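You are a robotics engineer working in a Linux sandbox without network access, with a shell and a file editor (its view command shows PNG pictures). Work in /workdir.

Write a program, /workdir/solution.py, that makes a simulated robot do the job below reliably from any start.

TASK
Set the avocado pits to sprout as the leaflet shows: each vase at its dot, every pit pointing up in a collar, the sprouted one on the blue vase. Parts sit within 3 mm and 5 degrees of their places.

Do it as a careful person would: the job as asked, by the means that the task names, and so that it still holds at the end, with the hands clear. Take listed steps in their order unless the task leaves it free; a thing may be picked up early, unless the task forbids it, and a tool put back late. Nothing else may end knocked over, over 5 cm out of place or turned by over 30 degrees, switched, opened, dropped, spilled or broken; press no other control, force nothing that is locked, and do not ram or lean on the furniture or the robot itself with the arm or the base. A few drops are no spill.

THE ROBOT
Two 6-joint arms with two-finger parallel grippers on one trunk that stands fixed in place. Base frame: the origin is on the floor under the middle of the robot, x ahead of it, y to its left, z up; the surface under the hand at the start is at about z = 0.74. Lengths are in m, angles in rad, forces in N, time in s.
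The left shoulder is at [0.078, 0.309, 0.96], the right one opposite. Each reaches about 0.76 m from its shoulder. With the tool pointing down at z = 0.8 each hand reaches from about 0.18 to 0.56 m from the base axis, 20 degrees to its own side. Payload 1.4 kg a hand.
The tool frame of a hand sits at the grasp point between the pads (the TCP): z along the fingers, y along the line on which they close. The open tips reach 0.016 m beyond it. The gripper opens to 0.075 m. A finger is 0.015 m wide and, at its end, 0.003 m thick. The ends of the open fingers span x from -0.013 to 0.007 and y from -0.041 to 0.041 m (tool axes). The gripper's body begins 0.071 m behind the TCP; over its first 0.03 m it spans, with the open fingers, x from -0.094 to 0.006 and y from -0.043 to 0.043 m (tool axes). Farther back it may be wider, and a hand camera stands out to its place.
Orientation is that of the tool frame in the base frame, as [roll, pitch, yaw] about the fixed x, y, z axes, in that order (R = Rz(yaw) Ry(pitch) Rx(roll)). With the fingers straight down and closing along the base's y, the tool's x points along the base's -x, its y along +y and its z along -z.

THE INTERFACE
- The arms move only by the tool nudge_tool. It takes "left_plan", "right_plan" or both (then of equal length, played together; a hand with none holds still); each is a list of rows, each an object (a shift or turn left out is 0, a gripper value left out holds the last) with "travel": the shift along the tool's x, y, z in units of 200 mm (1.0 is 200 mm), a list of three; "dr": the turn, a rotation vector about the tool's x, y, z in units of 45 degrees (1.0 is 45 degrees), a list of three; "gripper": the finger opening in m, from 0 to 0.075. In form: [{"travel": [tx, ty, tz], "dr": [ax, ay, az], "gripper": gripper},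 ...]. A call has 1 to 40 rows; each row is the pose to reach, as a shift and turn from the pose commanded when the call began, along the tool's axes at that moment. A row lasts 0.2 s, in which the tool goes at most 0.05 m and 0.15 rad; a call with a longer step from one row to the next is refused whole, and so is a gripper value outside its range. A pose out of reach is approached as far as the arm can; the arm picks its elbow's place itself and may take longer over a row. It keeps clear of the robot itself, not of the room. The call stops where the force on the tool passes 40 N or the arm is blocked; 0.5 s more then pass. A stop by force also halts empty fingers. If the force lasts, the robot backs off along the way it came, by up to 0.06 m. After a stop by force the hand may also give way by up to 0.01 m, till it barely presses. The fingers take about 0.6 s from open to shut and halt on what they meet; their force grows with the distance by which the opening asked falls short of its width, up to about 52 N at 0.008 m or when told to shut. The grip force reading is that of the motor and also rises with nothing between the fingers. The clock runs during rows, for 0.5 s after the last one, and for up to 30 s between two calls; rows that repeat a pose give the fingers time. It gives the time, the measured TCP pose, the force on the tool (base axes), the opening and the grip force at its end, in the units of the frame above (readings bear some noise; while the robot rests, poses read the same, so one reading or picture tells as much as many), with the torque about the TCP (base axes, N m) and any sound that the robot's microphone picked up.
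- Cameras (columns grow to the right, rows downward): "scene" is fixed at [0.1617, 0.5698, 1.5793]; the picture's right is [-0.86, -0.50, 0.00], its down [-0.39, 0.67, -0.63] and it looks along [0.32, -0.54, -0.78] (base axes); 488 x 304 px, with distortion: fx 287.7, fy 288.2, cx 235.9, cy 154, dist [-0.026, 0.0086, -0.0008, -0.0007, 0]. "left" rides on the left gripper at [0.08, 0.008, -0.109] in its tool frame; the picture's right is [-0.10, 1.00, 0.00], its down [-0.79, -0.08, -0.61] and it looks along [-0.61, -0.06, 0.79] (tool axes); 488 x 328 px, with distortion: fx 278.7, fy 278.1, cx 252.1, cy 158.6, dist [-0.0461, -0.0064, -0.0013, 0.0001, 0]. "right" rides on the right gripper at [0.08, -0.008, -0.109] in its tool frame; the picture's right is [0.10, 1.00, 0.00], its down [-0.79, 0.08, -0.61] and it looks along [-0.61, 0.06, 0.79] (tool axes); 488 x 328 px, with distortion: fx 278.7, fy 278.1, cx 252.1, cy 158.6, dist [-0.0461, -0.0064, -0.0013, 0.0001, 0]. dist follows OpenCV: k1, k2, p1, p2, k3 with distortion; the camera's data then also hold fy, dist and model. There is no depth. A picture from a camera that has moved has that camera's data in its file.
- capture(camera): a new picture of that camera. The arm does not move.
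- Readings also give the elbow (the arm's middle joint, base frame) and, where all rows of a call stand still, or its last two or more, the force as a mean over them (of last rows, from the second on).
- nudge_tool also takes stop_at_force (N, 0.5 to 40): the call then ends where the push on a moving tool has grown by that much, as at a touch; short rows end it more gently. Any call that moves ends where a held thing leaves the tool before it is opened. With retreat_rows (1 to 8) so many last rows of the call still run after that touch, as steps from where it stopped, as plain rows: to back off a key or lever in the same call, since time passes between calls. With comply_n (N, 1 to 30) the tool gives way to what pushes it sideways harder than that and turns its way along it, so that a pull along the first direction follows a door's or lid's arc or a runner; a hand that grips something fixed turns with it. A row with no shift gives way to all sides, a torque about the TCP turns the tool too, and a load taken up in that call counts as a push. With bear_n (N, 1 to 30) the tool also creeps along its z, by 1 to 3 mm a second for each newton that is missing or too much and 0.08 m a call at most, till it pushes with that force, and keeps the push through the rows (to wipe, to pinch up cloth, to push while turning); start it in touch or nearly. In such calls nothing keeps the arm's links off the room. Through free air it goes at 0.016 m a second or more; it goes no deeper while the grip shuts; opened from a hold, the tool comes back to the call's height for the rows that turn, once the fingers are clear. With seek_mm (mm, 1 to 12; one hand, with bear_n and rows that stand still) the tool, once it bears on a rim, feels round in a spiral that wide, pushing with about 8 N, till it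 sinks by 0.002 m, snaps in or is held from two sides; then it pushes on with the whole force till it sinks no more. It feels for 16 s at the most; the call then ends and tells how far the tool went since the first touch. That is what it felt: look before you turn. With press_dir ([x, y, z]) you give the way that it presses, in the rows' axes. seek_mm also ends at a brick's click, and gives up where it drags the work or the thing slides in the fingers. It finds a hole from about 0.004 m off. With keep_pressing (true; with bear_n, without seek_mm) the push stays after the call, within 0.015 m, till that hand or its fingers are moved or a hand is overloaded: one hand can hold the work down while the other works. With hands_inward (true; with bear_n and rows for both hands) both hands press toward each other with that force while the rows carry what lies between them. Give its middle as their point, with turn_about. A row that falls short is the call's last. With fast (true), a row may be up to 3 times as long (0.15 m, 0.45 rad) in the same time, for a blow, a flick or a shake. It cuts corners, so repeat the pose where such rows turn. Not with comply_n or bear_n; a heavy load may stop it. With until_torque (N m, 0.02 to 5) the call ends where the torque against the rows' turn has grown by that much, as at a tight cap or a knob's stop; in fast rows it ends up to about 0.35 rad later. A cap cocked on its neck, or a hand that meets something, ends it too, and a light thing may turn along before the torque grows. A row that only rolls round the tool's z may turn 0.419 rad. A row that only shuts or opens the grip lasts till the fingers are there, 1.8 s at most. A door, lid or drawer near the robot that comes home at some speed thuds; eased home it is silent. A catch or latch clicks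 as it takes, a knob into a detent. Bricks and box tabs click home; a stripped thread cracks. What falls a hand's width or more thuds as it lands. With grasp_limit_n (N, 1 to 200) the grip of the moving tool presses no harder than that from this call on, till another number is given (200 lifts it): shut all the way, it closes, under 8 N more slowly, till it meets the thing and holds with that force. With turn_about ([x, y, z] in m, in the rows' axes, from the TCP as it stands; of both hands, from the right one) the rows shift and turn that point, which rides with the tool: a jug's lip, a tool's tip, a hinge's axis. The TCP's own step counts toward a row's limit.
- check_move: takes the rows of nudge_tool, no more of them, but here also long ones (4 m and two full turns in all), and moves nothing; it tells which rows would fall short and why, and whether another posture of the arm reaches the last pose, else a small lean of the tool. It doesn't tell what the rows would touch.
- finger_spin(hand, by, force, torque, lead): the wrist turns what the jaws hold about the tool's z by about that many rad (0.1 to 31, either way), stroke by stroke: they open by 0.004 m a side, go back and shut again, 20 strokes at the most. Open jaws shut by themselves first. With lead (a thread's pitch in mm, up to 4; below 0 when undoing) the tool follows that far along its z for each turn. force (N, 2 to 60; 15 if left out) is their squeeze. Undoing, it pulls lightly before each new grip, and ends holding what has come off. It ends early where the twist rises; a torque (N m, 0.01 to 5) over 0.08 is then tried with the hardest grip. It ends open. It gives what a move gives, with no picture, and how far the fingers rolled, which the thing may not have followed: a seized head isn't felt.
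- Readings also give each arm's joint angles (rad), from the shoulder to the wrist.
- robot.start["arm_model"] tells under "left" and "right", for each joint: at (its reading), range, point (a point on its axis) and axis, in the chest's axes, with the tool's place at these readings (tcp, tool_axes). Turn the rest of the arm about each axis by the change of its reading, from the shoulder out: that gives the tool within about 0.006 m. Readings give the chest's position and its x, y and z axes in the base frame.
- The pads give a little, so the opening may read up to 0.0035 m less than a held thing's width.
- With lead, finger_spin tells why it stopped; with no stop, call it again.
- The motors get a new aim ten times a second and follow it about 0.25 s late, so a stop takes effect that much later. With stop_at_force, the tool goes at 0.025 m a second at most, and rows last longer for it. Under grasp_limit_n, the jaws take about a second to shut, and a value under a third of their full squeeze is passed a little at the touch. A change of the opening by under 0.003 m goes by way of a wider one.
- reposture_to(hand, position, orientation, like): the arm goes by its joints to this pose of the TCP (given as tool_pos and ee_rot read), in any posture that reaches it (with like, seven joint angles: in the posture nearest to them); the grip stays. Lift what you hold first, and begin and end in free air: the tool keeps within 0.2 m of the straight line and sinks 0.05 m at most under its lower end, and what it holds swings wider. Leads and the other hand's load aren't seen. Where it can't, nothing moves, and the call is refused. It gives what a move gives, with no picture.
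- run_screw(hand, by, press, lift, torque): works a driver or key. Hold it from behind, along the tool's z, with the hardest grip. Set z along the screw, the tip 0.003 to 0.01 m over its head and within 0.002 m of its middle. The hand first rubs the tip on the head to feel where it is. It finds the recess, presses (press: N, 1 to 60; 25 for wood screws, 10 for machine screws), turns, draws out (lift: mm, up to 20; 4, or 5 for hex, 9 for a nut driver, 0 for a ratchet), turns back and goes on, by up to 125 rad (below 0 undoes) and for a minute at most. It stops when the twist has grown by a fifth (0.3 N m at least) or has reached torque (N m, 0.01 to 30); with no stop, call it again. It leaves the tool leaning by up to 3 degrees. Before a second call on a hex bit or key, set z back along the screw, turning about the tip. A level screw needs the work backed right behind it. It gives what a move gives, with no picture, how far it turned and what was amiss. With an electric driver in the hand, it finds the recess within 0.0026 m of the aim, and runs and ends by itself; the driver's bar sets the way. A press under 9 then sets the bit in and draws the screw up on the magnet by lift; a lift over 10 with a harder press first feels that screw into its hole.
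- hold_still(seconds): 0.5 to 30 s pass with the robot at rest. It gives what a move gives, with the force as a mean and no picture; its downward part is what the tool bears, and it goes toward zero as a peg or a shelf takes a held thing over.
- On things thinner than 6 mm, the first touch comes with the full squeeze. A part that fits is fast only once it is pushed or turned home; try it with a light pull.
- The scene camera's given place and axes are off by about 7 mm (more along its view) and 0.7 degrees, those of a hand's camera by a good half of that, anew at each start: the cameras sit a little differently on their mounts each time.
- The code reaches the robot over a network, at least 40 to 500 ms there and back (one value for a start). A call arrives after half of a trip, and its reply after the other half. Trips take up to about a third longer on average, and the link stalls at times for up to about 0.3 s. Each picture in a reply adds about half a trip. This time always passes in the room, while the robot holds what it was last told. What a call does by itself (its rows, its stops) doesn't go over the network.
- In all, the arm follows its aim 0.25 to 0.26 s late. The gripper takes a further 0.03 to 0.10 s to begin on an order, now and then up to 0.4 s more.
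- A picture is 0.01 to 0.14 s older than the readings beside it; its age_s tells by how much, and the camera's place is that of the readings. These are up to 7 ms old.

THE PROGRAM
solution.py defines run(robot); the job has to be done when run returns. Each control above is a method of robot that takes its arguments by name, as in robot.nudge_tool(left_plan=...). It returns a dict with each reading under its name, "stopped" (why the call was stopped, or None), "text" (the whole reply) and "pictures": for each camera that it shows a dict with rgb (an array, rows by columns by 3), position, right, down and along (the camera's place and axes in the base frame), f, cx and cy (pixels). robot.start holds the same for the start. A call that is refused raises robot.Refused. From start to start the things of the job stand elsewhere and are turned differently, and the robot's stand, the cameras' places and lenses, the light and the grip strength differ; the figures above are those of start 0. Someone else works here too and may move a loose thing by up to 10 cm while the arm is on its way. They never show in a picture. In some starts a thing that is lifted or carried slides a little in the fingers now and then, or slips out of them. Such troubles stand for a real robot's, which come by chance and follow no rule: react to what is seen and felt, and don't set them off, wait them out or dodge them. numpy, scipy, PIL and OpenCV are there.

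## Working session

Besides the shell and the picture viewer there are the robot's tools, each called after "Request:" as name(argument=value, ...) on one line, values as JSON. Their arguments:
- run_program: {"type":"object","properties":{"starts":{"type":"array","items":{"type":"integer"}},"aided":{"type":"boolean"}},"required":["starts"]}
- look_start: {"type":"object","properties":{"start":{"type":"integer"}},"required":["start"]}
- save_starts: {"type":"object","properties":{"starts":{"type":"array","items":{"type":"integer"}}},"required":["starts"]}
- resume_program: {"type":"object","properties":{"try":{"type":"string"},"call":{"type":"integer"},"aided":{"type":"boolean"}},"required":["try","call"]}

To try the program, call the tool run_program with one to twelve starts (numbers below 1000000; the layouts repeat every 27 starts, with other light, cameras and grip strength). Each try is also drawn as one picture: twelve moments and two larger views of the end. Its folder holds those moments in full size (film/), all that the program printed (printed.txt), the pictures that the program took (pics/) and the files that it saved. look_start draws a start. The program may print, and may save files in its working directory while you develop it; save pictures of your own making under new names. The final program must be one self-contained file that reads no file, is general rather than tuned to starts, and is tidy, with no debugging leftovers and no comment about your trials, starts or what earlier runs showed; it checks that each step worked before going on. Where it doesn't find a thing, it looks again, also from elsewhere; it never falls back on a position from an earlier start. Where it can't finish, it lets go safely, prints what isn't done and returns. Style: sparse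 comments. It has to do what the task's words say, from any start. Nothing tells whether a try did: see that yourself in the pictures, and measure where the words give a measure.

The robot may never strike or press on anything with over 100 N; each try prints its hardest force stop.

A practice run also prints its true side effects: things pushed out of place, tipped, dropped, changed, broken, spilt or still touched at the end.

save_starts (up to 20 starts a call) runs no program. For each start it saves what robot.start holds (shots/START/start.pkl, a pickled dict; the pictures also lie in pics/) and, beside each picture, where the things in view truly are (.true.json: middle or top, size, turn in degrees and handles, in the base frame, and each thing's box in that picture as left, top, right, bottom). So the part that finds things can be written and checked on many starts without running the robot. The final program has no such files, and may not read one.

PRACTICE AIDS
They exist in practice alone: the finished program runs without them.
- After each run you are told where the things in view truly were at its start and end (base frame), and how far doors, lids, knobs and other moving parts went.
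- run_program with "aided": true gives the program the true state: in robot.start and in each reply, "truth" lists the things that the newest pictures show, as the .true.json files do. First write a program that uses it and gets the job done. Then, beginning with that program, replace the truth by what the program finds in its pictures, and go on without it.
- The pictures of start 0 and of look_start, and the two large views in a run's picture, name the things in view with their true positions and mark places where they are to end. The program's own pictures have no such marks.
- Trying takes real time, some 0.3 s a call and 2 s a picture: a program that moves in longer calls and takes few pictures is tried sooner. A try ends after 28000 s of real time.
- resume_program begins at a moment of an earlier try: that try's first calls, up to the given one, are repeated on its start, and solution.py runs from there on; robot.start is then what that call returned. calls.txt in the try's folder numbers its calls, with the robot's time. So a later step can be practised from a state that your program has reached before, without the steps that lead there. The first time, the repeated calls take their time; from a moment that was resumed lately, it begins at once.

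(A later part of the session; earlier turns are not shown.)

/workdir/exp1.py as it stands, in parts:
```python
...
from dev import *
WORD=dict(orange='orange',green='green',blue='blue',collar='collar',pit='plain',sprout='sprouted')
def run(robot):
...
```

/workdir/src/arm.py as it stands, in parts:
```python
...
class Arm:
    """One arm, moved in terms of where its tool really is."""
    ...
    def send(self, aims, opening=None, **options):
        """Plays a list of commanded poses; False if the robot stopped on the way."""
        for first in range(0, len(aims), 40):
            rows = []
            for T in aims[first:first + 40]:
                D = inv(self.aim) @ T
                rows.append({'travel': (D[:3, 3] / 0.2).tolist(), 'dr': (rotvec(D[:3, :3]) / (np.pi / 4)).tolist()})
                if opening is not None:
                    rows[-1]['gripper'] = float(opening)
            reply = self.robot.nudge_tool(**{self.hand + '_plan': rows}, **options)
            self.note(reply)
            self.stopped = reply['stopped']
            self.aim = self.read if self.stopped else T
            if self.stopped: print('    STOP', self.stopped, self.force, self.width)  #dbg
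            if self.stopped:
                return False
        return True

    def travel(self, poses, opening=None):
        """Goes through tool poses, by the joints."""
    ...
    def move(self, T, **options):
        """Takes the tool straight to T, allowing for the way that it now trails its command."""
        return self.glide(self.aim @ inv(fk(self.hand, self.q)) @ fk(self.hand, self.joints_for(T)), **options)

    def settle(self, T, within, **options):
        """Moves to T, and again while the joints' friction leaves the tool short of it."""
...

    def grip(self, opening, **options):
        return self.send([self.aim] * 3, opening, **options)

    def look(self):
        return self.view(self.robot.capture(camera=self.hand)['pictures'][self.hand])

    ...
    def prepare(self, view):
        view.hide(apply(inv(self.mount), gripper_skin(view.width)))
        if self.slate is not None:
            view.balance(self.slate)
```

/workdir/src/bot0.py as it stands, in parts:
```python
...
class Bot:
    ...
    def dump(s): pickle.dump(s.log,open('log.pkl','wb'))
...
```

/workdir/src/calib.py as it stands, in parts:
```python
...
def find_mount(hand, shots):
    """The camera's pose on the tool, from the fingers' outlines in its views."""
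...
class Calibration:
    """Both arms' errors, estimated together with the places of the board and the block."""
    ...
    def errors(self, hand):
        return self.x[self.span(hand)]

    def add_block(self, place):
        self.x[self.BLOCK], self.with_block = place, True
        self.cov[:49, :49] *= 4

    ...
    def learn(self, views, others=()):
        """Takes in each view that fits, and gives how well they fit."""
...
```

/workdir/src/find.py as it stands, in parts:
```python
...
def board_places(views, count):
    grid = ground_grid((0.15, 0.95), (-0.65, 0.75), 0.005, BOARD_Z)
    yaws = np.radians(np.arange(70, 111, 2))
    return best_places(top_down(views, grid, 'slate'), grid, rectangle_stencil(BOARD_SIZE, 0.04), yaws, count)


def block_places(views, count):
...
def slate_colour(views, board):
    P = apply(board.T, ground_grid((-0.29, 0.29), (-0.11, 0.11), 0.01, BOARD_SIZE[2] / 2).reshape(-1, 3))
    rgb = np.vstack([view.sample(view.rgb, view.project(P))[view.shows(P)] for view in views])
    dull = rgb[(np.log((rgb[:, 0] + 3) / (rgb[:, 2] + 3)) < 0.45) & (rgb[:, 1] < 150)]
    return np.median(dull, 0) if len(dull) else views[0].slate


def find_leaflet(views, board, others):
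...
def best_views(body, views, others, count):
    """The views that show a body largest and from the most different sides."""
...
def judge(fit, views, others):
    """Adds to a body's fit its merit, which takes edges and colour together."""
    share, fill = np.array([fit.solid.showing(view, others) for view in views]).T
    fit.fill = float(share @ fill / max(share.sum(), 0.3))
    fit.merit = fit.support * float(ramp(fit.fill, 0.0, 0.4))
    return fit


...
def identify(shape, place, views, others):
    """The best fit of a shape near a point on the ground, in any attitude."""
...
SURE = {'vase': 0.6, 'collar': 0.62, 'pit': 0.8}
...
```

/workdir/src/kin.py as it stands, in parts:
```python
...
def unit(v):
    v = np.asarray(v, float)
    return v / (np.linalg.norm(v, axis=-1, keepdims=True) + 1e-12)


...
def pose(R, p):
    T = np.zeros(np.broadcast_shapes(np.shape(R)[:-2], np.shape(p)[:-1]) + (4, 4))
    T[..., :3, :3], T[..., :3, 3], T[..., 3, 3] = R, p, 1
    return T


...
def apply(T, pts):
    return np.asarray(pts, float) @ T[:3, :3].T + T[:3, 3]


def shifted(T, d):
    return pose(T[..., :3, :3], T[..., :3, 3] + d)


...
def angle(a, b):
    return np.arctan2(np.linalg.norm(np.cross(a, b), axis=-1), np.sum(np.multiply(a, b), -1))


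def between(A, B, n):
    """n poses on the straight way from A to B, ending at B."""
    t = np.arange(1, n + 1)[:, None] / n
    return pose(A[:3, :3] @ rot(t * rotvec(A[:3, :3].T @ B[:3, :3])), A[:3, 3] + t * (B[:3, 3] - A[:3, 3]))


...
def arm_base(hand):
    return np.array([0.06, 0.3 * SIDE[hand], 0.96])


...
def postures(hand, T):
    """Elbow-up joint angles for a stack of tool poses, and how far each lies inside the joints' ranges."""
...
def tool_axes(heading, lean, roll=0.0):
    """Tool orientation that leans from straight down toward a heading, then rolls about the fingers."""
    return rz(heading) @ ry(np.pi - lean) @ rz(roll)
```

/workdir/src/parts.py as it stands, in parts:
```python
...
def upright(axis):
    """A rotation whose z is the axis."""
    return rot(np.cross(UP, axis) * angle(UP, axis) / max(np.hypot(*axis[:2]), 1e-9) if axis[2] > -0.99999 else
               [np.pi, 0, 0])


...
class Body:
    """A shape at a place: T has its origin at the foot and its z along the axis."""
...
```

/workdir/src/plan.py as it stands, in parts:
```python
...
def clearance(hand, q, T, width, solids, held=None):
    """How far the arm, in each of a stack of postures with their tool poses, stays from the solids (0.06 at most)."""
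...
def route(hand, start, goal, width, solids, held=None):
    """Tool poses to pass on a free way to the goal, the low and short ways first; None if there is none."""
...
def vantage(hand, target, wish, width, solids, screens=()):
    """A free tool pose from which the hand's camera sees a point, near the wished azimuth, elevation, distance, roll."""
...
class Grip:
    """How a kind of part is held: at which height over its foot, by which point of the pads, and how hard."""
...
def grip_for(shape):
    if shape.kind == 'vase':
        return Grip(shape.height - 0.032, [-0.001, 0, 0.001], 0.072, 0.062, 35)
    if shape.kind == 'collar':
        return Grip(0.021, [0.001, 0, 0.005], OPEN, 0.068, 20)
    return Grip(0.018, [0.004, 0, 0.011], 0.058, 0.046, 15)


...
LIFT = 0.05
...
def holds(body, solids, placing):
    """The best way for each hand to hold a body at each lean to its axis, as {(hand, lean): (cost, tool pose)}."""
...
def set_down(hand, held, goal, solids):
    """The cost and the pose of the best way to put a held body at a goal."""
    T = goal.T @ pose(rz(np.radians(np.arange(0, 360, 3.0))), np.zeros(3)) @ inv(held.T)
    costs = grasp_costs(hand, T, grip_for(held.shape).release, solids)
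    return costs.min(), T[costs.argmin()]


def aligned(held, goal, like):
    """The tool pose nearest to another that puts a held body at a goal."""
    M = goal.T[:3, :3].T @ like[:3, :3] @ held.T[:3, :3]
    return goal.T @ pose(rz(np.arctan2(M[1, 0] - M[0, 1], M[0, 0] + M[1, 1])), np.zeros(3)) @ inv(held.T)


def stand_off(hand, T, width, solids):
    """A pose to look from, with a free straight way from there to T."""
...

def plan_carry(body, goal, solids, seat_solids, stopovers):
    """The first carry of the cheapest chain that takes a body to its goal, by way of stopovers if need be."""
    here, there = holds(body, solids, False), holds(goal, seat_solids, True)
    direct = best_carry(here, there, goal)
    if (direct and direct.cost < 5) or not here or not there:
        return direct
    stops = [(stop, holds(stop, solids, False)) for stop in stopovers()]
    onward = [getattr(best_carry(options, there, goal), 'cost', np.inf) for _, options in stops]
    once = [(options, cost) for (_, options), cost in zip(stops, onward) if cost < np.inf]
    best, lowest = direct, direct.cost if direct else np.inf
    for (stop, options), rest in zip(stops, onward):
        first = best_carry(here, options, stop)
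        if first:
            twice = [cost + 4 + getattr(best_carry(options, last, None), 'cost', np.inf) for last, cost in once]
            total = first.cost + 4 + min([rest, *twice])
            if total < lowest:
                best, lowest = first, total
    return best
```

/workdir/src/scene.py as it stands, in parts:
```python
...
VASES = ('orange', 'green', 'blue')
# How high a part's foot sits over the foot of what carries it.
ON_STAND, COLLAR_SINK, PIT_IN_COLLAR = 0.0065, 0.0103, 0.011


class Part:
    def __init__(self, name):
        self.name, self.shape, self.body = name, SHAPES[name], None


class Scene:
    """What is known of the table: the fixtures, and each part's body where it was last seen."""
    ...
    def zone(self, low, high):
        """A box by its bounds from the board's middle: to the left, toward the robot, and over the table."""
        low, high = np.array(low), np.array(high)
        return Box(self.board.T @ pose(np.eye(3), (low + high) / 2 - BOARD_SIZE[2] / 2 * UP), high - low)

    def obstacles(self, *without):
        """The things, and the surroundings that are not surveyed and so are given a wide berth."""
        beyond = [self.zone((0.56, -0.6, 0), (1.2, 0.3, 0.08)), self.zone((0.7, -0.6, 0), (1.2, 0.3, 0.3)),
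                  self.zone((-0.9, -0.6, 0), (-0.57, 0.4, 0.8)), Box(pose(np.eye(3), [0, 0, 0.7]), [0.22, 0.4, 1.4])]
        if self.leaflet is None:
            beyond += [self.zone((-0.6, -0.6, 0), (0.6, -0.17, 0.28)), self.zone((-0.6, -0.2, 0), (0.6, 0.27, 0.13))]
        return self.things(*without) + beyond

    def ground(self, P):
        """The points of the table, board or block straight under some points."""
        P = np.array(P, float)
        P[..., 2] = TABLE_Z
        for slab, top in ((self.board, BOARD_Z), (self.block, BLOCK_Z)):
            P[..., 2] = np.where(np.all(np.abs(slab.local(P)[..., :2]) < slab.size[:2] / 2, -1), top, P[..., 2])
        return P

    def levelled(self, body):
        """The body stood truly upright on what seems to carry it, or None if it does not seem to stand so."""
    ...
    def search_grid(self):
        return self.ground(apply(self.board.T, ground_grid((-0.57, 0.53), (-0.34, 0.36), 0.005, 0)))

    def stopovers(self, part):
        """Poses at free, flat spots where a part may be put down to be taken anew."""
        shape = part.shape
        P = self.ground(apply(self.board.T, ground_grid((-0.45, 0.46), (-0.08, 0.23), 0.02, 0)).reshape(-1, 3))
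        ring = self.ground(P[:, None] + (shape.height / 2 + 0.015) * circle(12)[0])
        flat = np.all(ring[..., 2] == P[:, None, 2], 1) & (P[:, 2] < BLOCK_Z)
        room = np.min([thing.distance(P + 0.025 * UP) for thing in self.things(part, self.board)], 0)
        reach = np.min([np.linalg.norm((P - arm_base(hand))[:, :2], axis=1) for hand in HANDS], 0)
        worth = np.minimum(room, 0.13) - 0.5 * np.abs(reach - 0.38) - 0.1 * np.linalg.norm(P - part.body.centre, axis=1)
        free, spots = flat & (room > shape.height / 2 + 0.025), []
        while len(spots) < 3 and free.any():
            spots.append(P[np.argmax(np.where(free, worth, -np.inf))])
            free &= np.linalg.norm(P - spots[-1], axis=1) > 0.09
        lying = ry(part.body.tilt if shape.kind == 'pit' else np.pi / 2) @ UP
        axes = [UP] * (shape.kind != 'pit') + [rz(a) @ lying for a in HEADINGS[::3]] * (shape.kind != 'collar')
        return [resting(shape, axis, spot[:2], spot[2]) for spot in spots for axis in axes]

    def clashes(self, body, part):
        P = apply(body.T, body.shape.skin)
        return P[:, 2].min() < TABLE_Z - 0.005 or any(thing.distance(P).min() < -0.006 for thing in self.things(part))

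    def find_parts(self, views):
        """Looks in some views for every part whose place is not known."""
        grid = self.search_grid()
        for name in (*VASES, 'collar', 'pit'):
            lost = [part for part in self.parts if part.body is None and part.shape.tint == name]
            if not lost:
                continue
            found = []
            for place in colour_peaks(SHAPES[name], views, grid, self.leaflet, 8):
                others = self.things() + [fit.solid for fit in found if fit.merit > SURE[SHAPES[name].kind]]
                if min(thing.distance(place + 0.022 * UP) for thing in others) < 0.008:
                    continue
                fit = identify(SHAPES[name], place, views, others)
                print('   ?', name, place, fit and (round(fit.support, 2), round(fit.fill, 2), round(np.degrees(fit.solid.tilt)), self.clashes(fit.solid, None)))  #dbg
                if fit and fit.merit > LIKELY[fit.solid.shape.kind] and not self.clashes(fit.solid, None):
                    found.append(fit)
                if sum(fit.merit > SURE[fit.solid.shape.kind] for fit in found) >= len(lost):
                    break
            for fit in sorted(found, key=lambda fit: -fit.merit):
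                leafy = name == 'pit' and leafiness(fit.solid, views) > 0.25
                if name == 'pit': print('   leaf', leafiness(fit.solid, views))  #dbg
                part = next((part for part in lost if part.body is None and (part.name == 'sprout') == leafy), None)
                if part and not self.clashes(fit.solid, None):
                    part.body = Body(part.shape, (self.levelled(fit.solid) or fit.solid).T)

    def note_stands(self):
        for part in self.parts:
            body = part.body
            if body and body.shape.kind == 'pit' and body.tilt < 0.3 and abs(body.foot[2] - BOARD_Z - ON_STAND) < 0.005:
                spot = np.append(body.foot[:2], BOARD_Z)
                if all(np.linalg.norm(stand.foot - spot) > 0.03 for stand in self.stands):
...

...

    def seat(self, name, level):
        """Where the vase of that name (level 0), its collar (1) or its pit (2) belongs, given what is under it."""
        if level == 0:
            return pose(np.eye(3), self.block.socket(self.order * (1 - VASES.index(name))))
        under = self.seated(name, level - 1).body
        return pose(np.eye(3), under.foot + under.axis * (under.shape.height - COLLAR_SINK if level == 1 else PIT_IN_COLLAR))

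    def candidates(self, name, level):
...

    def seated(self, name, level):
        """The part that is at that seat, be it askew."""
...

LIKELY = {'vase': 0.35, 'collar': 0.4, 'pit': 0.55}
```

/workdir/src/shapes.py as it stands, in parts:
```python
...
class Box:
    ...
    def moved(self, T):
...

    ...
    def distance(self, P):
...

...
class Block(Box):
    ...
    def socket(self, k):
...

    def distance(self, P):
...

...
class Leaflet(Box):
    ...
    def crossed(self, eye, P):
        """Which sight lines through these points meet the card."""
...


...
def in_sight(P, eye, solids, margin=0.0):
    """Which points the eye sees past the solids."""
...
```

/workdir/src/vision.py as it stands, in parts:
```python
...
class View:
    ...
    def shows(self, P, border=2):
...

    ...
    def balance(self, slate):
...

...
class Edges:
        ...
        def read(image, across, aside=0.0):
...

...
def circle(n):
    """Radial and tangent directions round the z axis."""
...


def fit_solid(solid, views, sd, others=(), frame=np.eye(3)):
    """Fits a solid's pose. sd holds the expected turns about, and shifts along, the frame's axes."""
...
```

```bash
cd /workdir; python - <<'E'
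import re
def sub(f,a,b):
    s=open('src/'+f).read(); assert a in s,(f,a); open('src/'+f,'w').write(s.replace(a,b))
sub('arm.py',"""            self.stopped = reply['stopped']
""","""            self.stopped = reply['stopped'] or ('fell short' if 'out of reach' in reply['text'] else None)
""")
sub('arm.py',"""            if self.stopped: print('    STOP', self.stopped, self.force, self.width)  #dbg""","""            if self.stopped: print('    STOP', self.stopped[:130], self.force, self.width, reply['text'][-400:] * ('short' in self.stopped))  #dbg""")
sub('arm.py',"""    def grip(self""",'''    def lower(self, T, stage):
        """Lowers the tool to T in stages, righting its course at each, till it rests; gives the height that is left."""
        stalls, above = 0, self.tool[2, 3] - T[2, 3]
        while above > 0.0004 and stalls < 2:
            step, before = min(stage, above), above
            free = self.move(shifted(T, (above - step) * UP), stop_at_force=12)
            above = self.tool[2, 3] - T[2, 3]
            stalls += 2 * (not free) + (before - above < 0.35 * step)
            print('      lower', (self.tool - T)[:3, 3] * 1e3, self.force, 'lag %.1f' % ((self.read - self.aim)[2, 3] * 1e3))  #dbg
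        return above

    def grip(self''')
sub('scene.py',"""                  self.zone((-0.9, -0.6, 0), (-0.57, 0.4, 0.8)), Box(pose(np.eye(3), [0, 0, 0.7]), [0.22, 0.4, 1.4])]""",
"""                  self.zone((-0.9, -0.6, 0), (-0.57, 0.4, 0.8)), *TRUNK]""")
sub('scene.py',"""

class Part:
    def __init__(self, name):
        self.name, self.shape, self.body = name, SHAPES[name], None
""",'''TRUNK = [Box(pose(np.eye(3), centre), size) for centre, size in [
    ([0, 0, 0.43], [0.345, 0.54, 0.865]), ([-0.1, 0, 0.6], [0.22, 0.8, 1.2]),
    ([0.06, 0.3, 0.5], [0.15, 0.15, 1.02]), ([0.06, -0.3, 0.5], [0.15, 0.15, 1.02])]]


class Part:
    """body is None while the part's place is unknown; a part is sound once it has been seen to sit well at its seat."""

    def __init__(self, name):
        self.name, self.shape = name, SHAPES[name]
        self.body, self.last_place, self.merit, self.sound = None, None, 0.0, False

    def lose(self):
        self.last_place = self.body.centre if self.body else self.last_place
        self.body, self.sound = None, False
''')
sub('scene.py',"ON_STAND, COLLAR_SINK, PIT_IN_COLLAR = 0.0065, 0.0103, 0.011\n","ON_STAND, COLLAR_SINK, PIT_IN_COLLAR = 0.0065, 0.0100, 0.011\n")
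sub('scene.py',"""    def find_parts(self, views):
        \"\"\"Looks in some views for every part whose place is not known.\"\"\"""","""    def lost(self):
        return [part for part in self.parts if part.body is None]

    def find_parts(self, views, ghosts=()):
        \"\"\"Looks in some views for every lost part, passing over the places of known look-alikes.\"\"\"""")
sub('scene.py',"""            lost = [part for part in self.parts if part.body is None and part.shape.tint == name]""","""            lost = [part for part in self.lost() if part.shape.tint == name]""")
sub('scene.py',"""                if fit and fit.merit > LIKELY[fit.solid.shape.kind] and not self.clashes(fit.solid, None):
                    found.append(fit)""","""                if fit and fit.merit > LIKELY[fit.solid.shape.kind] and not self.clashes(fit.solid, None):
                    if all(np.linalg.norm(fit.solid.centre - ghost) > 0.03 for ghost in ghosts):
                        found.append(fit)""")
sub('scene.py',"""                    part.body = Body(part.shape, (self.levelled(fit.solid) or fit.solid).T)""","""                    part.body, part.merit = Body(part.shape, (self.levelled(fit.solid) or fit.solid).T), fit.merit""")
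sub('plan.py',"return Grip(0.018, [0.004, 0, 0.011], 0.058, 0.046, 15)","return Grip(0.0195, [0.005, 0, 0.013], 0.058, 0.046, 15)")
E
cat > src/watch.py <<'E'
from arm import *
from scene import *

PARK = {'left': pose(tool_axes(0.3, 0), [0.24, 0.45, 1.02]), 'right': pose(tool_axes(-0.1, 0), [0.25, -0.4, 1.02])}
NEARLY_SHUT = 0.004
# Where to look from the board's middle (left, toward the robot), then azimuth, elevation, distance and roll.
SURVEY = {
    'left': [(0.1, 0.14, -0.5, 1.2, 0.33, -0.6), (0.3, -0.05, -0.4, 0.6, 0.4, -0.3), (0.36, 0.03, 0.3, 0.95, 0.38, 0),
             (0.05, -0.03, 0, 0.45, 0.38, 0), (0, 0, -0.1, 0.85, 0.42, 0.6)],
    'right': [(-0.05, 0.14, 0.5, 1.2, 0.33, 0.6), (0.22, 0.05, 0.3, 0.65, 0.45, 0.3), (-0.05, -0.03, 0, 0.45, 0.38, 0),
              (-0.22, 0.03, -0.2, 0.8, 0.34, 0), (0, 0, 0.1, 0.85, 0.42, -0.6)],
}


class Trouble(Exception):
    pass


class Watch:
    """Moves the arms about and keeps the scene up to date with their cameras."""

    def __init__(self, robot):
        self.robot, self.scene, self.busy = robot, None, None
        self.arms = {hand: Arm(robot, hand) for hand in HANDS}

    def obstacles(self, hand):
        other = 'right' if hand == 'left' else 'left'
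        return self.scene.obstacles() + [Box(shifted(PARK[other], 0.16 * UP), [0.26, 0.18, 0.38]),
                                         Box(pose(np.eye(3), arm_base(other) + [0.02, 0, 0.14]), [0.16, 0.16, 0.4])]

    def use(self, hand):
        """Gives an arm, with the other one out of its way."""
        if self.busy not in (None, hand):
            self.go(self.arms[self.busy], PARK[self.busy])
        self.busy = hand
        return self.arms[hand]

    def go(self, arm, T, opening=None, held=None, wary=False):
        """Takes a free way to T; a wary one also keeps above wherever a lost part might be."""
        width, solids = max(arm.width, opening or 0), self.obstacles(arm.hand)
        if wary:
            self.rise(arm)
        way = route(arm.hand, arm.tool, T, width, solids + [self.scene.unknown()] * wary, held)
        if way is None or not arm.travel(way, opening):
            raise Trouble('the %s arm found no free way' % arm.hand)

    def rise(self, arm):
        for height in np.arange(TABLE_Z + 0.17 - arm.tool[2, 3], 0.01, -0.02):
            way = between(arm.tool, shifted(arm.tool, height * UP), 8)
            q, room = postures(arm.hand, way)
            if room.min() > 0.05 and clearance(arm.hand, q, way, arm.width, self.obstacles(arm.hand)).min() > 0.002:
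                return arm.move(way[-1], step=0.015)
        return False

    def look_at(self, hand, target, azimuth, *wish, width=OPEN, without=()):
        """A view of a point from about an azimuth to the arm's own direction; None where the hand cannot get one."""
        x, y, _ = target - arm_base(hand)
        wary = bool(self.scene.lost())
        solids = self.obstacles(hand) + [self.scene.unknown()] * wary
        T = vantage(hand, target, (np.arctan2(y, x) + azimuth, *wish), width, solids, self.scene.things(*without))
        if T is None:
            return None
        arm = self.use(hand)
        self.go(arm, T, width, wary=wary)
        return arm.look()

    def hands_for(self, target):
        return sorted(HANDS, key=lambda hand: np.linalg.norm(target - arm_base(hand)) - 0.1 * (hand == self.busy))

    def look_near(self, target, *wish, **options):
        looks = (self.look_at(hand, target, *wish, **options) for hand in self.hands_for(target))
        return next((view for view in looks if view), None)

    def sweep(self, hand):
        looks = [self.look_at(hand, apply(self.scene.board.T, [left, near, 0.04]), *wish, width=NEARLY_SHUT,
                              without=[self.scene.block, *self.scene.parts]) for left, near, *wish in SURVEY[hand]]
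        return [view for view in looks if view]

    def survey(self):
        """Finds the board, calibrates the arms on it and on the block, and finds everything else."""
        opened, views = [], []
        for hand, arm in self.arms.items():
            arm.travel([PARK[hand]], OPEN)
        for hand in ('right', 'left'):
            arm = self.arms[hand]
            arm.travel([pose(tool_axes(-0.25 * SIDE[hand], 0.35), [0.3, 0.03 + 0.17 * SIDE[hand], 1.08])])
            opened.append(arm.look())
            arm.grip(NEARLY_SHUT)
            views.append(arm.look())
            if hand == 'right':
                arm.travel([PARK[hand]])
        self.busy = 'left'
        self.scene = scene = Scene(self.calibrate(views, opened).board)
        for hand in HANDS:
            views += self.sweep(hand)
        calibration = self.calibrate(views, opened)
        calibration.add_block(block_places(views, 1)[0])
        supports = calibration.learn(views)
        print('calibration', supports)  #dbg
        if np.median(supports) < 0.6:
            raise Trouble('the block was not found')
        self.adopt(calibration, views)
        scene.board, scene.block = calibration.board, calibration.block
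        scene.leaflet = find_leaflet(views[::2], scene.board, scene.things()).solid
        self.search(views)
        scene.note_stands()
        dots = scene.dots(views, 1)
        print('dots', dots)  #dbg
        scene.order = 1 if np.nanmean(dots) > 0.12 else -1

    def calibrate(self, views, opened):
        for hand, arm in self.arms.items():
            arm.mount = find_mount(hand, [view for view in opened + views if view.hand == hand][:5])[0]
        for view in views:
            self.arms[view.hand].prepare(view)
        calibration = Calibration({hand: arm.mount for hand, arm in self.arms.items()}, board_places(views[:2], 1)[0])
        calibration.learn(views)
        self.adopt(calibration, views)
        return calibration

    def adopt(self, calibration, views):
        for hand, arm in self.arms.items():
            own = [view for view in views if view.hand == hand]
            arm.errors, arm.slate = calibration.errors(hand), slate_colour(own, calibration.board)
            for view in own:
                view.balance(arm.slate)

    def search(self, views):
        """Looks for the lost parts: near where they last were, then wherever the views show least."""
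        scene, ghosts, tried = self.scene, [], []
        for _ in range(12):
            lost = scene.lost()
            if views:
                scene.find_parts(views, ghosts)
            for part in lost:
                if part.body and part.merit < SURE[part.shape.kind] + 0.1 * (len(views) < 2):
                    ghosts += self.confirm(part, views)
            if not scene.lost():
                return
            tried.append(scene.least_seen(views, tried))
            print('   search', [part.name for part in scene.lost()], tried[-1])  #dbg
            view = self.look_near(tried[-1], RNG.uniform(-0.6, 0.6), 0.95, 0.36, 0, width=NEARLY_SHUT)
            views += [view] * bool(view)

    def confirm(self, part, views):
        """Takes a closer look at a doubtful find; gives its place in a list if it proves to be something else."""
        body, scene = part.body, self.scene
        looks = [self.look_near(body.centre, azimuth, 0.9, 0.26, 0, width=NEARLY_SHUT, without=[part]) for azimuth in (-0.5, 0.5)]
        views += [view for view in looks if view]
        others = scene.things(part)
        chosen = best_views(body, views, others, 3) or views[-1:]
        fits = [judge(fit_solid(body, chosen, [0.1] * 3 + [0.006] * 3, others), chosen, others)]
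        if fits[0].merit < SURE[part.shape.kind]:
            fits.append(identify(part.shape, scene.ground(body.centre), views, others) or fits[0])
        fit = max(fits, key=lambda fit: fit.merit)
        print('   confirm', part.name, body.centre, round(part.merit, 2), [(round(f.support, 2), round(f.fill, 2), round(np.degrees(f.solid.tilt))) for f in fits])  #dbg
        self.log('confirm', fit, chosen[:1])  #dbg
        if fit.support < 0.45 or fit.fill < 0.12 or scene.clashes(fit.solid, part):
            part.body = None
            return [body.centre]
        part.body = scene.levelled(fit.solid) or fit.solid
        return []

    def track(self, part, views, shift=0.004, level=True):
        """Measures a part anew near where it is thought to be; False if it is not there."""
        others, body = self.scene.things(part), part.body
        fits = [judge(fit_solid(body, views, [0.08] * 3 + [shift] * 3, others), views, others)]
        rest = level and self.scene.levelled(fits[0].solid if fits[0].support > 0.45 else body)
        if rest:
            sd = [0.02 if body.shape.kind == 'pit' else 0.004] * 3 + [shift, shift, 0.001]
            fits.append(judge(fit_solid(rest, views, sd, others), views, others))
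        fit = fits[-1] if fits[-1].support > fits[0].support - 0.12 else fits[0]
        print('    track', part.name, [(f.count, round(f.support, 2), round(f.fill, 2), round(float(np.degrees(f.solid.tilt)), 1)) for f in fits], (fit.solid.centre - body.centre) * 1e3)  #dbg
        self.log('track ' + part.name, fit, views)  #dbg
        if fit.support < (0.35 if fit.fill > 0.2 else 0.5):
            return False
        part.body = fit.solid
        return True
E
cat > src/job.py <<'E'
from watch import *

STEPS = [(name, level) for level in range(3) for name in VASES]
# For each level: how far a part goes down into what carries it, and the tilt that passes.
ENTRY = (SOCKET_DEPTH, COLLAR_SINK, 0.012)
GOOD_TILT = np.radians([8.0, 2.5, 3.0])


class Load:
    """A part in the fingers. body is its pose in the tool's frame; grasped is that pose as of the last slip."""

    def __init__(self, arm, part, body):
        self.arm, self.part, self.body, self.grasped = arm, part, body, body

    def measure(self, view, others=()):
        tool, turn = self.arm.tool, 0.025 if self.part.shape.kind == 'pit' else 0.006
        body, R = self.grasped.moved(tool), tool[:3, :3]
        fit = fit_solid(body, [view], [turn, 0.012, turn, 0.0006, 0.0004, 0.0006], others, R)
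        fits = [fit]  #dbg
        for spread in (1, 3):
            slid = fit_solid(body, [view], [turn, 0.08 * spread, turn, 0.004 * spread, 0.0004, 0.004 * spread], others, R)
            fits.append(slid)  #dbg
            if slid.support > fit.support + 0.08:
                fit, self.grasped = slid, slid.solid.moved(inv(tool))
            if fit.support > 0.5:
                break
        print('    in hand', [(f.count, round(f.support, 2), np.round(f.x[:6] * [57, 57, 57, 1e3, 1e3, 1e3], 1).tolist()) for f in fits], self.arm.width)  #dbg
        self.job.log('in hand', fit, [view])  #dbg
        self.body = fit.solid.moved(inv(tool))


class Job(Watch):
    load = None

    def obstacles(self, hand):
        return [solid for solid in super().obstacles(hand) if not self.load or solid is not self.load.part.body]

    def work(self):
        for step in STEPS:
            self.complete(step)

    def complete(self, step):
        for _ in range(8):
            try:
                if not self.scene.is_done(*step):
                    self.advance(step)
            except Trouble as trouble:
                print('  TROUBLE', trouble)  #dbg
                self.recover()
            if self.scene.is_done(*step):
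                return
        raise Trouble('a part could not be seated')

    def advance(self, step):
        """Does one carry toward a step."""
        scene = self.scene
        if scene.lost():
            self.search([])
        there = scene.seated(*step)
        parts = [there] if there else [part for part in scene.candidates(*step) if part.body and not part.sound]
        goal = Body(scene.candidates(*step)[0].shape, scene.seat(*step))
        plans = [(plan_carry(part.body, goal, scene.surroundings(part), partial(scene.stopovers, part)), part) for part in parts]
        plans = [(carry, part) for carry, part in plans if carry]
        if not plans:
            raise Trouble('no way was found to take the part')
        carry, part = min(plans, key=lambda plan: plan[0].cost)
        print(step, part.name, carry.hand, 'cost %.1f' % carry.cost, 'lean %.0f' % np.degrees(angle(carry.pick[:3, 2], -UP)), 'direct' if carry.landing is goal else 'stopover', 't', self.robot.clock)  #dbg
        if not self.pick(part, carry):
            return
        if carry.landing is goal and self.seat(step):
            self.check(part, step, self.release())
        else:
            self.put_down([carry.landing] * (carry.landing is not goal))

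    def pick(self, part, carry):
        arm, grip = self.use(carry.hand), grip_for(part.shape)
        planned, hold = part.body, part.body.moved(inv(carry.pick))
        away = stand_off(arm.hand, carry.pick, grip.opening, self.scene.surroundings())
        self.go(arm, away, grip.opening)
        view = arm.look()
        if not self.track(part, [view], 0.006):
            part.lose()
            self.search([view])
            return False
        if np.linalg.norm(part.body.centre - planned.centre) > 0.008 or angle(part.body.axis, planned.axis) > 0.15:
            return False
        arrived = arm.move(shifted(aligned(hold, part.body, carry.pick), 0.003 * UP), stop_at_force=15)
        if arrived and self.track(part, [arm.look()], 0.002):
            arm.settle(aligned(hold, part.body, carry.pick), 0.0005, stop_at_force=15)
            print('    at', (arm.tool - aligned(hold, part.body, carry.pick))[:3, 3] * 1e3, arm.force)  #dbg
            held = part.body.moved(inv(arm.tool))
            arm.grip(0, grasp_limit_n=grip.force)
            print('    shut', arm.width, (part.body.moved(inv(arm.tool)).foot - held.foot) * 1e3)  #dbg
            if abs(arm.width - 2 * part.shape.radius + 0.001) < 0.004:
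                axis = held.axis if part.shape.kind == 'pit' else unit(held.axis * [1, 0, 1])
                middle = (held.foot + grip.height * held.axis) * [1, 0, 1]
                self.load = Load(arm, part, Body(part.shape, pose(upright(axis), middle - grip.height * axis)))
                self.load.job = self  #dbg
                if not arm.move(shifted(arm.tool, LIFT * UP)):
                    raise Trouble('the lift was stopped')
                self.look_at_load()
                return True
            arm.grip(grip.opening)
        arm.move(away)
        part.lose()
        return False

    def look_at_load(self):
        load = self.load
        if load.arm.width < 0.012:
            raise Trouble('the part slipped out')
        view = load.arm.look()
        load.measure(view, self.scene.things(load.part))
        return view

    def hover(self, goal, height):
        """Brings the load over a goal; gives the tool's pose at the goal, or None if there is none."""
        load = self.load
        cost, T = set_down(load.arm.hand, load.body, goal, self.scene.surroundings(load.part))
        if cost == np.inf:
            return None
        self.go(load.arm, shifted(T, height * UP), held=load.body)
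        return T

    def sight(self, step, T):
        """Measures the load and what is to carry it in one view; gives the tool's pose that brings them together."""
        scene, load, (name, level) = self.scene, self.load, step
        view = self.look_at_load()
        under = scene.seated(name, level - 1) if level else None
        solid, turn = under.body if level else scene.block, (0.003, 0.004, 0.02)[level]
        others = scene.things(under, solid, load.part, scene.board) + [load.body.moved(load.arm.tool)]
        fit = fit_solid(solid, [view], [turn, turn, 0.004, 0.0015, 0.0015, 0.001], others)
        print('    under', fit.count, round(fit.support, 2), fit.x[:6] * [57, 57, 57, 1e3, 1e3, 1e3])  #dbg
        self.log('under', fit, [view])  #dbg
        if fit.support < 0.35 and fit.count > 25:
            raise Trouble('the seat is not where it was')
        return aligned(load.body, Body(load.part.shape, scene.seat(name, level, fit.solid)), T)

    def seat(self, step):
        """Takes the load down into its seat; False if it will not go."""
        arm, level = self.load.arm, step[1]
        T = self.hover(Body(self.load.part.shape, self.scene.seat(*step)), ENTRY[level] + 0.018)
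        if T is None:
            return False
        ahead = unit(np.cross(T[:3, 1], UP))
        for offset in (0, 0, 0.0013, -0.0013, 0.0026, -0.0026):
            for height in (ENTRY[level] + 0.006, 0.004 if level else ENTRY[level] + 0.0025):
                T = shifted(self.sight(step, T), offset * ahead)
                arm.lower(shifted(T, height * UP), 0.006)
            T = shifted(self.sight(step, T), offset * ahead)
            left = arm.lower(T, 0.002 if level == 2 else 0.003)
            print('  down', (arm.tool - T)[:3, 3] * 1e3, (self.sight(step, T) - arm.tool)[:3, 3] * -1e3, self.true(self.load.part))  #dbg
            if left < 0.004:
                return True
            arm.move(shifted(T, (ENTRY[level] + 0.012) * UP))
        return False

    def put_down(self, landings):
        """Sets the load on the first of some landings, or else of the free spots, that the hand can reach."""
        load = self.load
        for landing in landings + self.scene.stopovers(load.part):
            T = self.hover(landing, 0.025)
            if T is not None:
                self.look_at_load()
                load.arm.lower(shifted(aligned(load.body, landing, T), -0.002 * UP), 0.005)
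                view = self.release()
                if not self.track(load.part, [view], 0.006):
                    load.part.lose()
                    self.search([view])
                return
        raise Trouble('there is no place to put the part down')

    def release(self):
        """Opens the fingers and draws back; gives a view from there."""
        arm, part = self.load.arm, self.load.part
        part.body, self.load = self.load.body.moved(arm.tool), None
        opening = grip_for(part.shape).release
        arm.grip(opening)
        arm.move(stand_off(arm.hand, arm.tool, opening, self.scene.surroundings()), stop_at_force=15)
        return arm.look()

    def check(self, part, step, view):
        scene, views, level = self.scene, [view], step[1]
        part.body = Body(part.shape, scene.seat(*step))
        if level == 2:
            looks = [self.look_near(part.body.centre, azimuth, 0.25, 0.2, 0, without=[part]) for azimuth in (-0.7, 0.7)]
            views += [view for view in looks if view]
        if not self.track(part, views, 0.002, level == 0):
            part.lose()
            return self.search(views)
        part.sound = part.body.tilt < GOOD_TILT[level] and np.linalg.norm(part.body.foot - scene.seat(*step)[:3, 3]) < 0.005
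        print('  check', part.sound, part.body.axis * 57.3, (part.body.foot - scene.seat(*step)[:3, 3]) * 1e3, self.true(part))  #dbg
        if part.sound and level == 0:
            part.body = Body(part.shape, scene.seat(*step))

    def recover(self):
        load = self.load
        if load and load.arm.grip(0) and load.arm.width > 0.012:
            return self.put_down([])
        if load:
            load.part.body = load.body.moved(load.arm.tool)
            load.part.lose()
        self.load = None
E
python - <<'E'
def sub(f,a,b):
    s=open('/workdir/src/'+f).read(); assert a in s,(f,a); open('/workdir/src/'+f,'w').write(s.replace(a,b))
sub('scene.py',"""    def ground(self, P):""",'''    def surroundings(self, *without):
        """The obstacles at a grasp. The fingertips may come closer to a seated collar than to anything else."""
        snug = [part.body for part in self.parts if part.sound and part.name == 'collar']
        return [solid.moved(pose(np.eye(3), -0.003 * UP)) if solid in snug else solid for solid in self.obstacles(*without)]

    def unknown(self):
        """The space that a lost part may be in."""
        return self.zone((-0.6, -0.3, 0), (0.6, 0.3, 0.12))

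    def ground(self, P):''')
sub('scene.py',"""    def stopovers(self, part):""",'''    def least_seen(self, views, tried):
        """The point most worth a look for the lost parts."""
        P = self.search_grid()[::6, ::6].reshape(-1, 3) + 0.015 * UP
        P = P[np.min([solid.distance(P) for solid in self.things() + TRUNK], 0) > 0.01]
        P = P[~self.leaflet.crossed(np.array([0.2, self.leaflet.centre[1], 1.2]), P)]
        places = [part.last_place for part in self.lost() if part.last_place is not None]
        worth = 0.05 + sum(np.exp(-np.sum((P - place)[:, :2] ** 2, 1) / 0.12 ** 2) for place in places) * np.ones(len(P))
        for view in views:
            eye = view.C[:3, 3]
            worth[view.shows(P, 20) & (np.linalg.norm(P - eye, axis=1) < 0.55) & in_sight(P, eye, self.things())] *= 0.3
        for place in tried:
            worth[np.linalg.norm(P - place, axis=1) < 0.07] *= 0.3
        return P[np.argmax(np.exp(-np.sum((P[:, None] - P) ** 2, 2) / 0.06 ** 2) @ worth)]

    def stopovers(self, part):''')
sub('scene.py','''    def seat(self, name, level):
        """Where the vase of that name (level 0), its collar (1) or its pit (2) belongs, given what is under it."""
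        if level == 0:
            return pose(np.eye(3), self.block.socket(self.order * (1 - VASES.index(name))))
        under = self.seated(name, level - 1).body
''','''    def seat(self, name, level, under=None):
        """Where the vase of that name (level 0), its collar (1) or its pit (2) belongs, given what is under it."""
        if level == 0:
            return pose(np.eye(3), (under or self.block).socket(self.order * (1 - VASES.index(name))))
        under = under or self.seated(name, level - 1).body
''')
sub('scene.py',"""

LIKELY =""","""
    def is_done(self, name, level):
        return getattr(self.seated(name, level), 'sound', False)


LIKELY =""")
sub('plan.py',"def plan_carry(body, goal, solids, seat_solids, stopovers):","def plan_carry(body, goal, solids, stopovers):")
sub('plan.py',"holds(goal, seat_solids, True)","holds(goal, solids, True)")
E
cat > src/dev.py <<'E'
import pickle,sys,time
from job import *
np.set_printoptions(precision=2,suppress=True,linewidth=200)
class Rec:
    def __init__(s,r): s.r=r; s.start=r.start; s.Refused=r.Refused; s.truth=r.start.get('truth'); s.n=0; s.clock=0
    def capture(s,**k):
        x=s.r.capture(**k); s.truth=x.get('truth'); s.n+=1; return x
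    def nudge_tool(s,**k):
        x=s.r.nudge_tool(**k); s.clock=x['clock']; return x
    def __getattr__(s,n): return getattr(s.r,n)
LOG=[]
def draw(fit,view,k=2):
    im=cv2.resize(np.clip(255*(view.pic['rgb']/255)**.7,0,255).astype(np.uint8),None,fx=k,fy=k,interpolation=cv2.INTER_CUBIC); n=0
    for e in getattr(fit,'edges',[]):
        for u in e.uv:
            if e.view is view: cv2.circle(im,(int((u[0]+.5)*k),int((u[1]+.5)*k)),1,(0,255,0) if fit.agree[n]>.5 else (255,0,255),-1)
            n+=1
    return im
def log(self,tag,fit,views):
    print('[%d]'%len(LOG),end='')
    for v in views:
        im=np.ascontiguousarray(draw(fit,v)[::-1,::-1]); cv2.putText(im,'%d %s'%(len(LOG),tag),(5,25),0,.9,(255,0,255),2); cv2.imwrite('fit%03d.jpg'%len(LOG),im[...,::-1],[cv2.IMWRITE_JPEG_QUALITY,85])
        LOG.append(dict(tag=tag,pic=v.pic,C=v.C,width=v.width,hand=v.hand,slate=v.slate,mount=self.arms[v.hand].mount,T=fit.solid.T,truth=self.robot.truth,
                        things=[(type(t).__name__,[n for n in SHAPES if SHAPES[n] is getattr(t,'shape',0)],t.T) for t in self.scene.things()]))
Watch.log=log
WORD=dict(orange='orange',green='green',blue='blue',collar='collar',pit='plain',sprout='sprouted')
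def true(job,part):
    near=job.load.body.moved(job.load.arm.tool).centre if job.load else part.body.centre
    L=sorted([t for t in job.robot.truth or [] if 'centre' in t and any(w in t['name'] for w in ('vase','collar','pit')) and 'block' not in t['name']],key=lambda t:np.linalg.norm(np.array(t['centre'])-near))
    return [(t['name'].split()[0],t['centre'],t.get('tilt')) for t in L[:2]]
Watch.true=true
class Tee:
    def __init__(s): s.f=open('full.txt','w')
    def write(s,t): s.f.write(t); s.f.flush()
    def flush(s): pass
def dev_run(robot,body):
    out=sys.stdout; sys.stdout=Tee(); job=Job(Rec(robot)); t=time.process_time()
    try: body(job)
    except Exception:
        import traceback; traceback.print_exc(file=sys.stdout)
    finally:
        sys.stdout=out; pickle.dump(LOG,open('log.pkl','wb'))
        L=open('full.txt').read().split('\n'); print('cpu %.0f pics %d'%(time.process_time()-t,job.robot.n),'done',job.scene and ''.join(str(int(job.scene.is_done(*s))) for s in STEPS),'trouble',sum('TROUBLE' in l for l in L),L[-2][:100])
E
cat > solution.py <<'E'
import sys
sys.path.insert(0,'/workdir/src')
from dev import *
def run(robot):
    def body(job):
        job.survey(); job.work()
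    dev_run(robot,body)
E
cd src; python -c "import dev"
```

```text
(no output)
```

Request:
run_program(starts=[1], aided=true)

```text
start 1: the program ran to its end; ended at 574 s after 350 calls; force stops 0; side effects: none; picture: runs/013_start1/film.png
truly, at the start (base frame, m): stone vase block middle [0.539, 0.061, 0.767], turned -91.0 degrees; orange sprouting vase middle [0.549, 0.345, 0.787], turned -116.0 degrees; white pit collar middle [0.383, 0.157, 0.765], turned -3.0 degrees; plain avocado pit middle [0.426, -0.148, 0.781], turned -91.0 degrees; green sprouting vase middle [0.378, 0.271, 0.797], turned -34.0 degrees; white pit collar middle [0.446, 0.038, 0.765], turned -120.0 degrees; plain avocado pit middle [0.505, -0.214, 0.781], turned -91.0 degrees; blue sprouting vase middle [0.636, 0.34, 0.807], turned 8.0 degrees; white pit collar middle [0.34, -0.048, 0.754], turned 128.0 degrees; sprouted avocado pit middle [0.587, -0.15, 0.801], turned -91.0 degrees; short slate board middle [0.509, 0.061, 0.751], turned -91.0 degrees
truly, at the end (base frame, m): stone vase block middle [0.539, 0.061, 0.767], turned -91.0 degrees; orange sprouting vase middle [0.541, 0.155, 0.799], turned -107.0 degrees; white pit collar middle [0.54, 0.062, 0.857], turned -36.0 degrees; plain avocado pit middle [0.542, 0.154, 0.858], turned -54.0 degrees; green sprouting vase middle [0.54, 0.061, 0.809], turned -63.0 degrees; white pit collar middle [0.542, 0.154, 0.837], turned -108.0 degrees; plain avocado pit middle [0.54, 0.061, 0.878], turned -65.0 degrees; blue sprouting vase middle [0.538, -0.034, 0.819], turned -31.0 degrees; white pit collar middle [0.538, -0.033, 0.877], turned 158.0 degrees; sprouted avocado pit middle [0.538, -0.033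, 0.919], turned -117.0 degrees; short slate board middle [0.509, 0.061, 0.751], turned -91.0 degrees; sprouter leaflet middle [0.808, 0.023, 0.873], turned -90.0 degrees; red tape gun middle [0.374, 0.719, 0.769], turned 10.0 degrees
cpu 23 pics 107 done 111111111 trouble 0 [128]  check True [-0.4  -0.74 57.29] [ 0.69  0.02 -0.45] [('white', [0.538, -0.033, 0.877], 0), ('s
```

```bash
cd /workdir
grep -E "^\(|check|down|STOP|TROUBLE" runs/013_start1/full.txt | cut -c1-190; sed -n "/('orange', 2)/,/('green', 2)/p" runs/013_start1/full.txt | cut -c1-200
```

```text
('orange', 0) orange left cost 1.6 lean 55 direct t 78.8
[11]  down [ 0.96 -0.14  0.81] [ 1.12 -0.51  1.22] [('orange', [0.541, 0.155, 0.799], 1), ('white', [0.446, 0.038, 0.765], 0)]
[12]  check True [ 0.05  0.02 57.3 ] [ 3.01 -1.37 -0.81] [('orange', [0.541, 0.155, 0.799], 0), ('white', [0.446, 0.038, 0.765], 0)]
('green', 0) green right cost 0.0 lean 50 direct t 127.1
[23]  down [ 0.78 -0.09  0.77] [0.12 0.31 1.77] [('green', [0.538, 0.06, 0.81], 3), ('orange', [0.541, 0.155, 0.799], 0)]
[24]  check True [-0.06  0.02 57.3 ] [1.31 1.06 0.31] [('green', [0.54, 0.061, 0.809], 0), ('orange', [0.541, 0.155, 0.799], 0)]
('blue', 0) blue left cost 0.0 lean 35 direct t 178.6
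[35]  down [-0.6  -0.54  0.18] [-0.18 -0.55  1.13] [('blue', [0.536, -0.033, 0.82], 2), ('green', [0.54, 0.061, 0.809], 0)]
[36]  check True [ 0.01  0.1  57.3 ] [ 0.25 -1.49  0.1 ] [('blue', [0.538, -0.034, 0.819], 0), ('green', [0.54, 0.061, 0.809], 0)]
('orange', 1) collar left cost 0.0 lean 40 direct t 228.9
[47]  down [-0.02 -0.48 -0.57] [ 1.08 -0.62  0.35] [('white', [0.541, 0.154, 0.838], 1), ('orange', [0.541, 0.155, 0.799], 0)]
[48]  check True [-1.82 -0.31 57.27] [ 0.35 -0.23  0.63] [('white', [0.541, 0.154, 0.837], 0), ('orange', [0.541, 0.155, 0.799], 0)]
('green', 1) collar right cost 0.0 lean 40 direct t 263.9
[61]  down [-0.09 -0.23  0.14] [0.42 0.19 0.47] [('white', [0.541, 0.062, 0.857], 0), ('green', [0.54, 0.061, 0.809], 0)]
[62]  check True [-0.61 -0.19 57.3 ] [2.1  1.24 1.09] [('white', [0.541, 0.062, 0.857], 0), ('green', [0.54, 0.061, 0.809], 0)]
('blue', 1) collar right cost 0.5 lean 30 direct t 332.9
[73]  down [0.38 0.23 0.01] [0.99 0.76 0.51] [('white', [0.538, -0.033, 0.877], 1), ('blue', [0.538, -0.034, 0.819], 0)]
[74]  check True [-0.02  0.1  57.3 ] [0.06 1.28 1.03] [('white', [0.538, -0.033, 0.877], 0), ('blue', [0.538, -0.034, 0.819], 0)]
('orange', 2) pit left cost 1.3 lean 40 direct t 371.0
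[85]  down [1.49 0.12 0.95] [-1.01  0.32  0.69] [('plain', [0.543, 0.153, 0.858], 1), ('white', [0.542, 0.154, 0.837], 0)]
[86]  check True [-1.   -0.78 57.29] [ 2.28 -1.73 -0.08] [('plain', [0.542, 0.154, 0.858], 1), ('white', [0.542, 0.154, 0.837], 0)]
('green', 2) pit right cost 1.3 lean 40 direct t 428.2
[99]  down [-0.22  1.02 -0.11] [-0.25  0.68  1.18] [('plain', [0.54, 0.064, 0.879], 1), ('white', [0.54, 0.063, 0.857], 0)]
[100]  check True [ 0.78 -2.16 57.25] [-1.04  0.03 -0.03] [('plain', [0.54, 0.061, 0.878], 2), ('white', [0.54, 0.062, 0.857], 0)]
('blue', 2) sprout right cost 1.6 lean 55 direct t 481.4
[113]  down [1.96 1.24 2.19] [1.74 1.87 0.27] [('sprouted', [0.541, -0.031, 0.919], 1), ('white', [0.541, -0.031, 0.877], 1)]
[114]  check False [-3.23 -1.2  57.2 ] [ 1.04  0.27 -0.19] [('white', [0.538, -0.033, 0.877], 0), ('sprouted', [0.537, -0.034, 0.919], 3)]
('blue', 2) sprout right cost 2.6 lean 68 direct t 528.9
[127]  down [ 0.02  0.06 -0.02] [-0.16 -0.1  -0.03] [('white', [0.539, -0.032, 0.877], 0), ('sprouted', [0.539, -0.033, 0.919], 1)]
[128]  check True [-0.4  -0.74 57.29] [ 0.69  0.02 -0.45] [('white', [0.538, -0.033, 0.877], 0), ('sprouted', [0.538, -0.033, 0.919], 1)]
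('orange', 2) pit left cost 1.3 lean 40 direct t 371.0
    track pit [(80, 0.85, 0.87, 1.6), (80, 0.84, 0.87, 1.0)] [ 0.48 -1.06 -0.67]
[75]    track pit [(107, 0.83, 0.85, 1.5), (108, 0.84, 0.83, 0.8)] [-0.08  1.13 -0.03]
[76]    at [1.11 0.12 0.39] [ 0.4 -0.5  0.6]
    shut 0.0341 [-0.02  0.71  0.01]
    in hand [(92, 0.93, [-0.1, -0.0, 0.1, -0.5, 0.3, -0.2]), (92, 0.93, [-0.1, 0.2, 0.1, -0.5, 0.3, -0.2])] 0.0341
[77]    in hand [(90, 0.91, [-2.2, -0.2, 1.9, -0.1, -0.0, 0.9]), (89, 0.92, [-2.3, -1.0, 1.9, -0.2, -0.0, 1.0])] 0.0331
[78]    under 159 0.77 [-0.33  1.72 -0.   -0.1  -1.16 -1.52]
[79]      lower [ 0.26 -0.28  5.08] [ 0.3  0.3 -0.7] lag -1.2
      lower [ 1.03 -0.04  0.98] [-0.6  0.4  0.8] lag 0.1
      lower [-0.76 -0.15 -1.51] [ 1.9  0.3 -0.6] lag -1.5
    in hand [(90, 0.96, [-2.5, -0.2, 2.1, -0.1, 0.0, 0.9]), (90, 0.97, [-2.5, -1.2, 2.0, -0.1, 0.0, 1.0])] 0.0331
[80]    under 143 0.73 [-0.33  1.58 -0.    0.31 -1.57 -0.67]
[81]      lower [ 0.33 -0.51  6.2 ] [-0.1 -0.2  0.2] lag -0.7
      lower [1.49 0.1  0.51] [-3.   1.5 -0.8] lag -1.1
      lower [-0.73 -0.11 -0.57] [-1.5  0.7 -0.9] lag -1.5
    in hand [(63, 0.88, [-2.3, -0.1, 1.9, 0.1, -0.0, 0.7]), (64, 0.9, [-2.4, -0.2, 2.0, -0.2, -0.0, 1.1])] 0.0331
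[82]    under 144 0.73 [-0.31  1.68 -0.   -0.06 -1.48 -1.11]
[83]      lower [0.06 0.09 3.42] [ 0.6 -0.9 -0.5] lag -0.3
      lower [ 0.01 -0.95  1.67] [-0.6  0.5  0.3] lag 0.7
      lower [ 1.79 -0.18  1.  ] [ 1.  -0.5  3.8] lag 1.1
      lower [1.49 0.12 0.95] [-0.3 -0.4  0.3] lag 2.3
    in hand [(57, 0.79, [-1.8, -0.0, 1.5, 0.5, -0.1, 0.4]), (56, 0.86, [-2.3, -1.1, 1.9, -0.6, -0.1, 1.5])] 0.0331
[84]    under 147 0.72 [-0.32  1.88 -0.    2.02 -1.52 -0.83]
[85]  down [1.49 0.12 0.95] [-1.01  0.32  0.69] [('plain', [0.543, 0.153, 0.858], 1), ('white', [0.542, 0.154, 0.837], 0)]
    track pit [(177, 0.86, 0.84, 1.3)] [ 1.89 -2.03 -0.09]
[86]  check True [-1.   -0.78 57.29] [ 2.28 -1.73 -0.08] [('plain', [0.542, 0.154, 0.858], 1), ('white', [0.542, 0.154, 0.837], 0)]
('green', 2) pit right cost 1.3 lean 40 direct t 428.2
```

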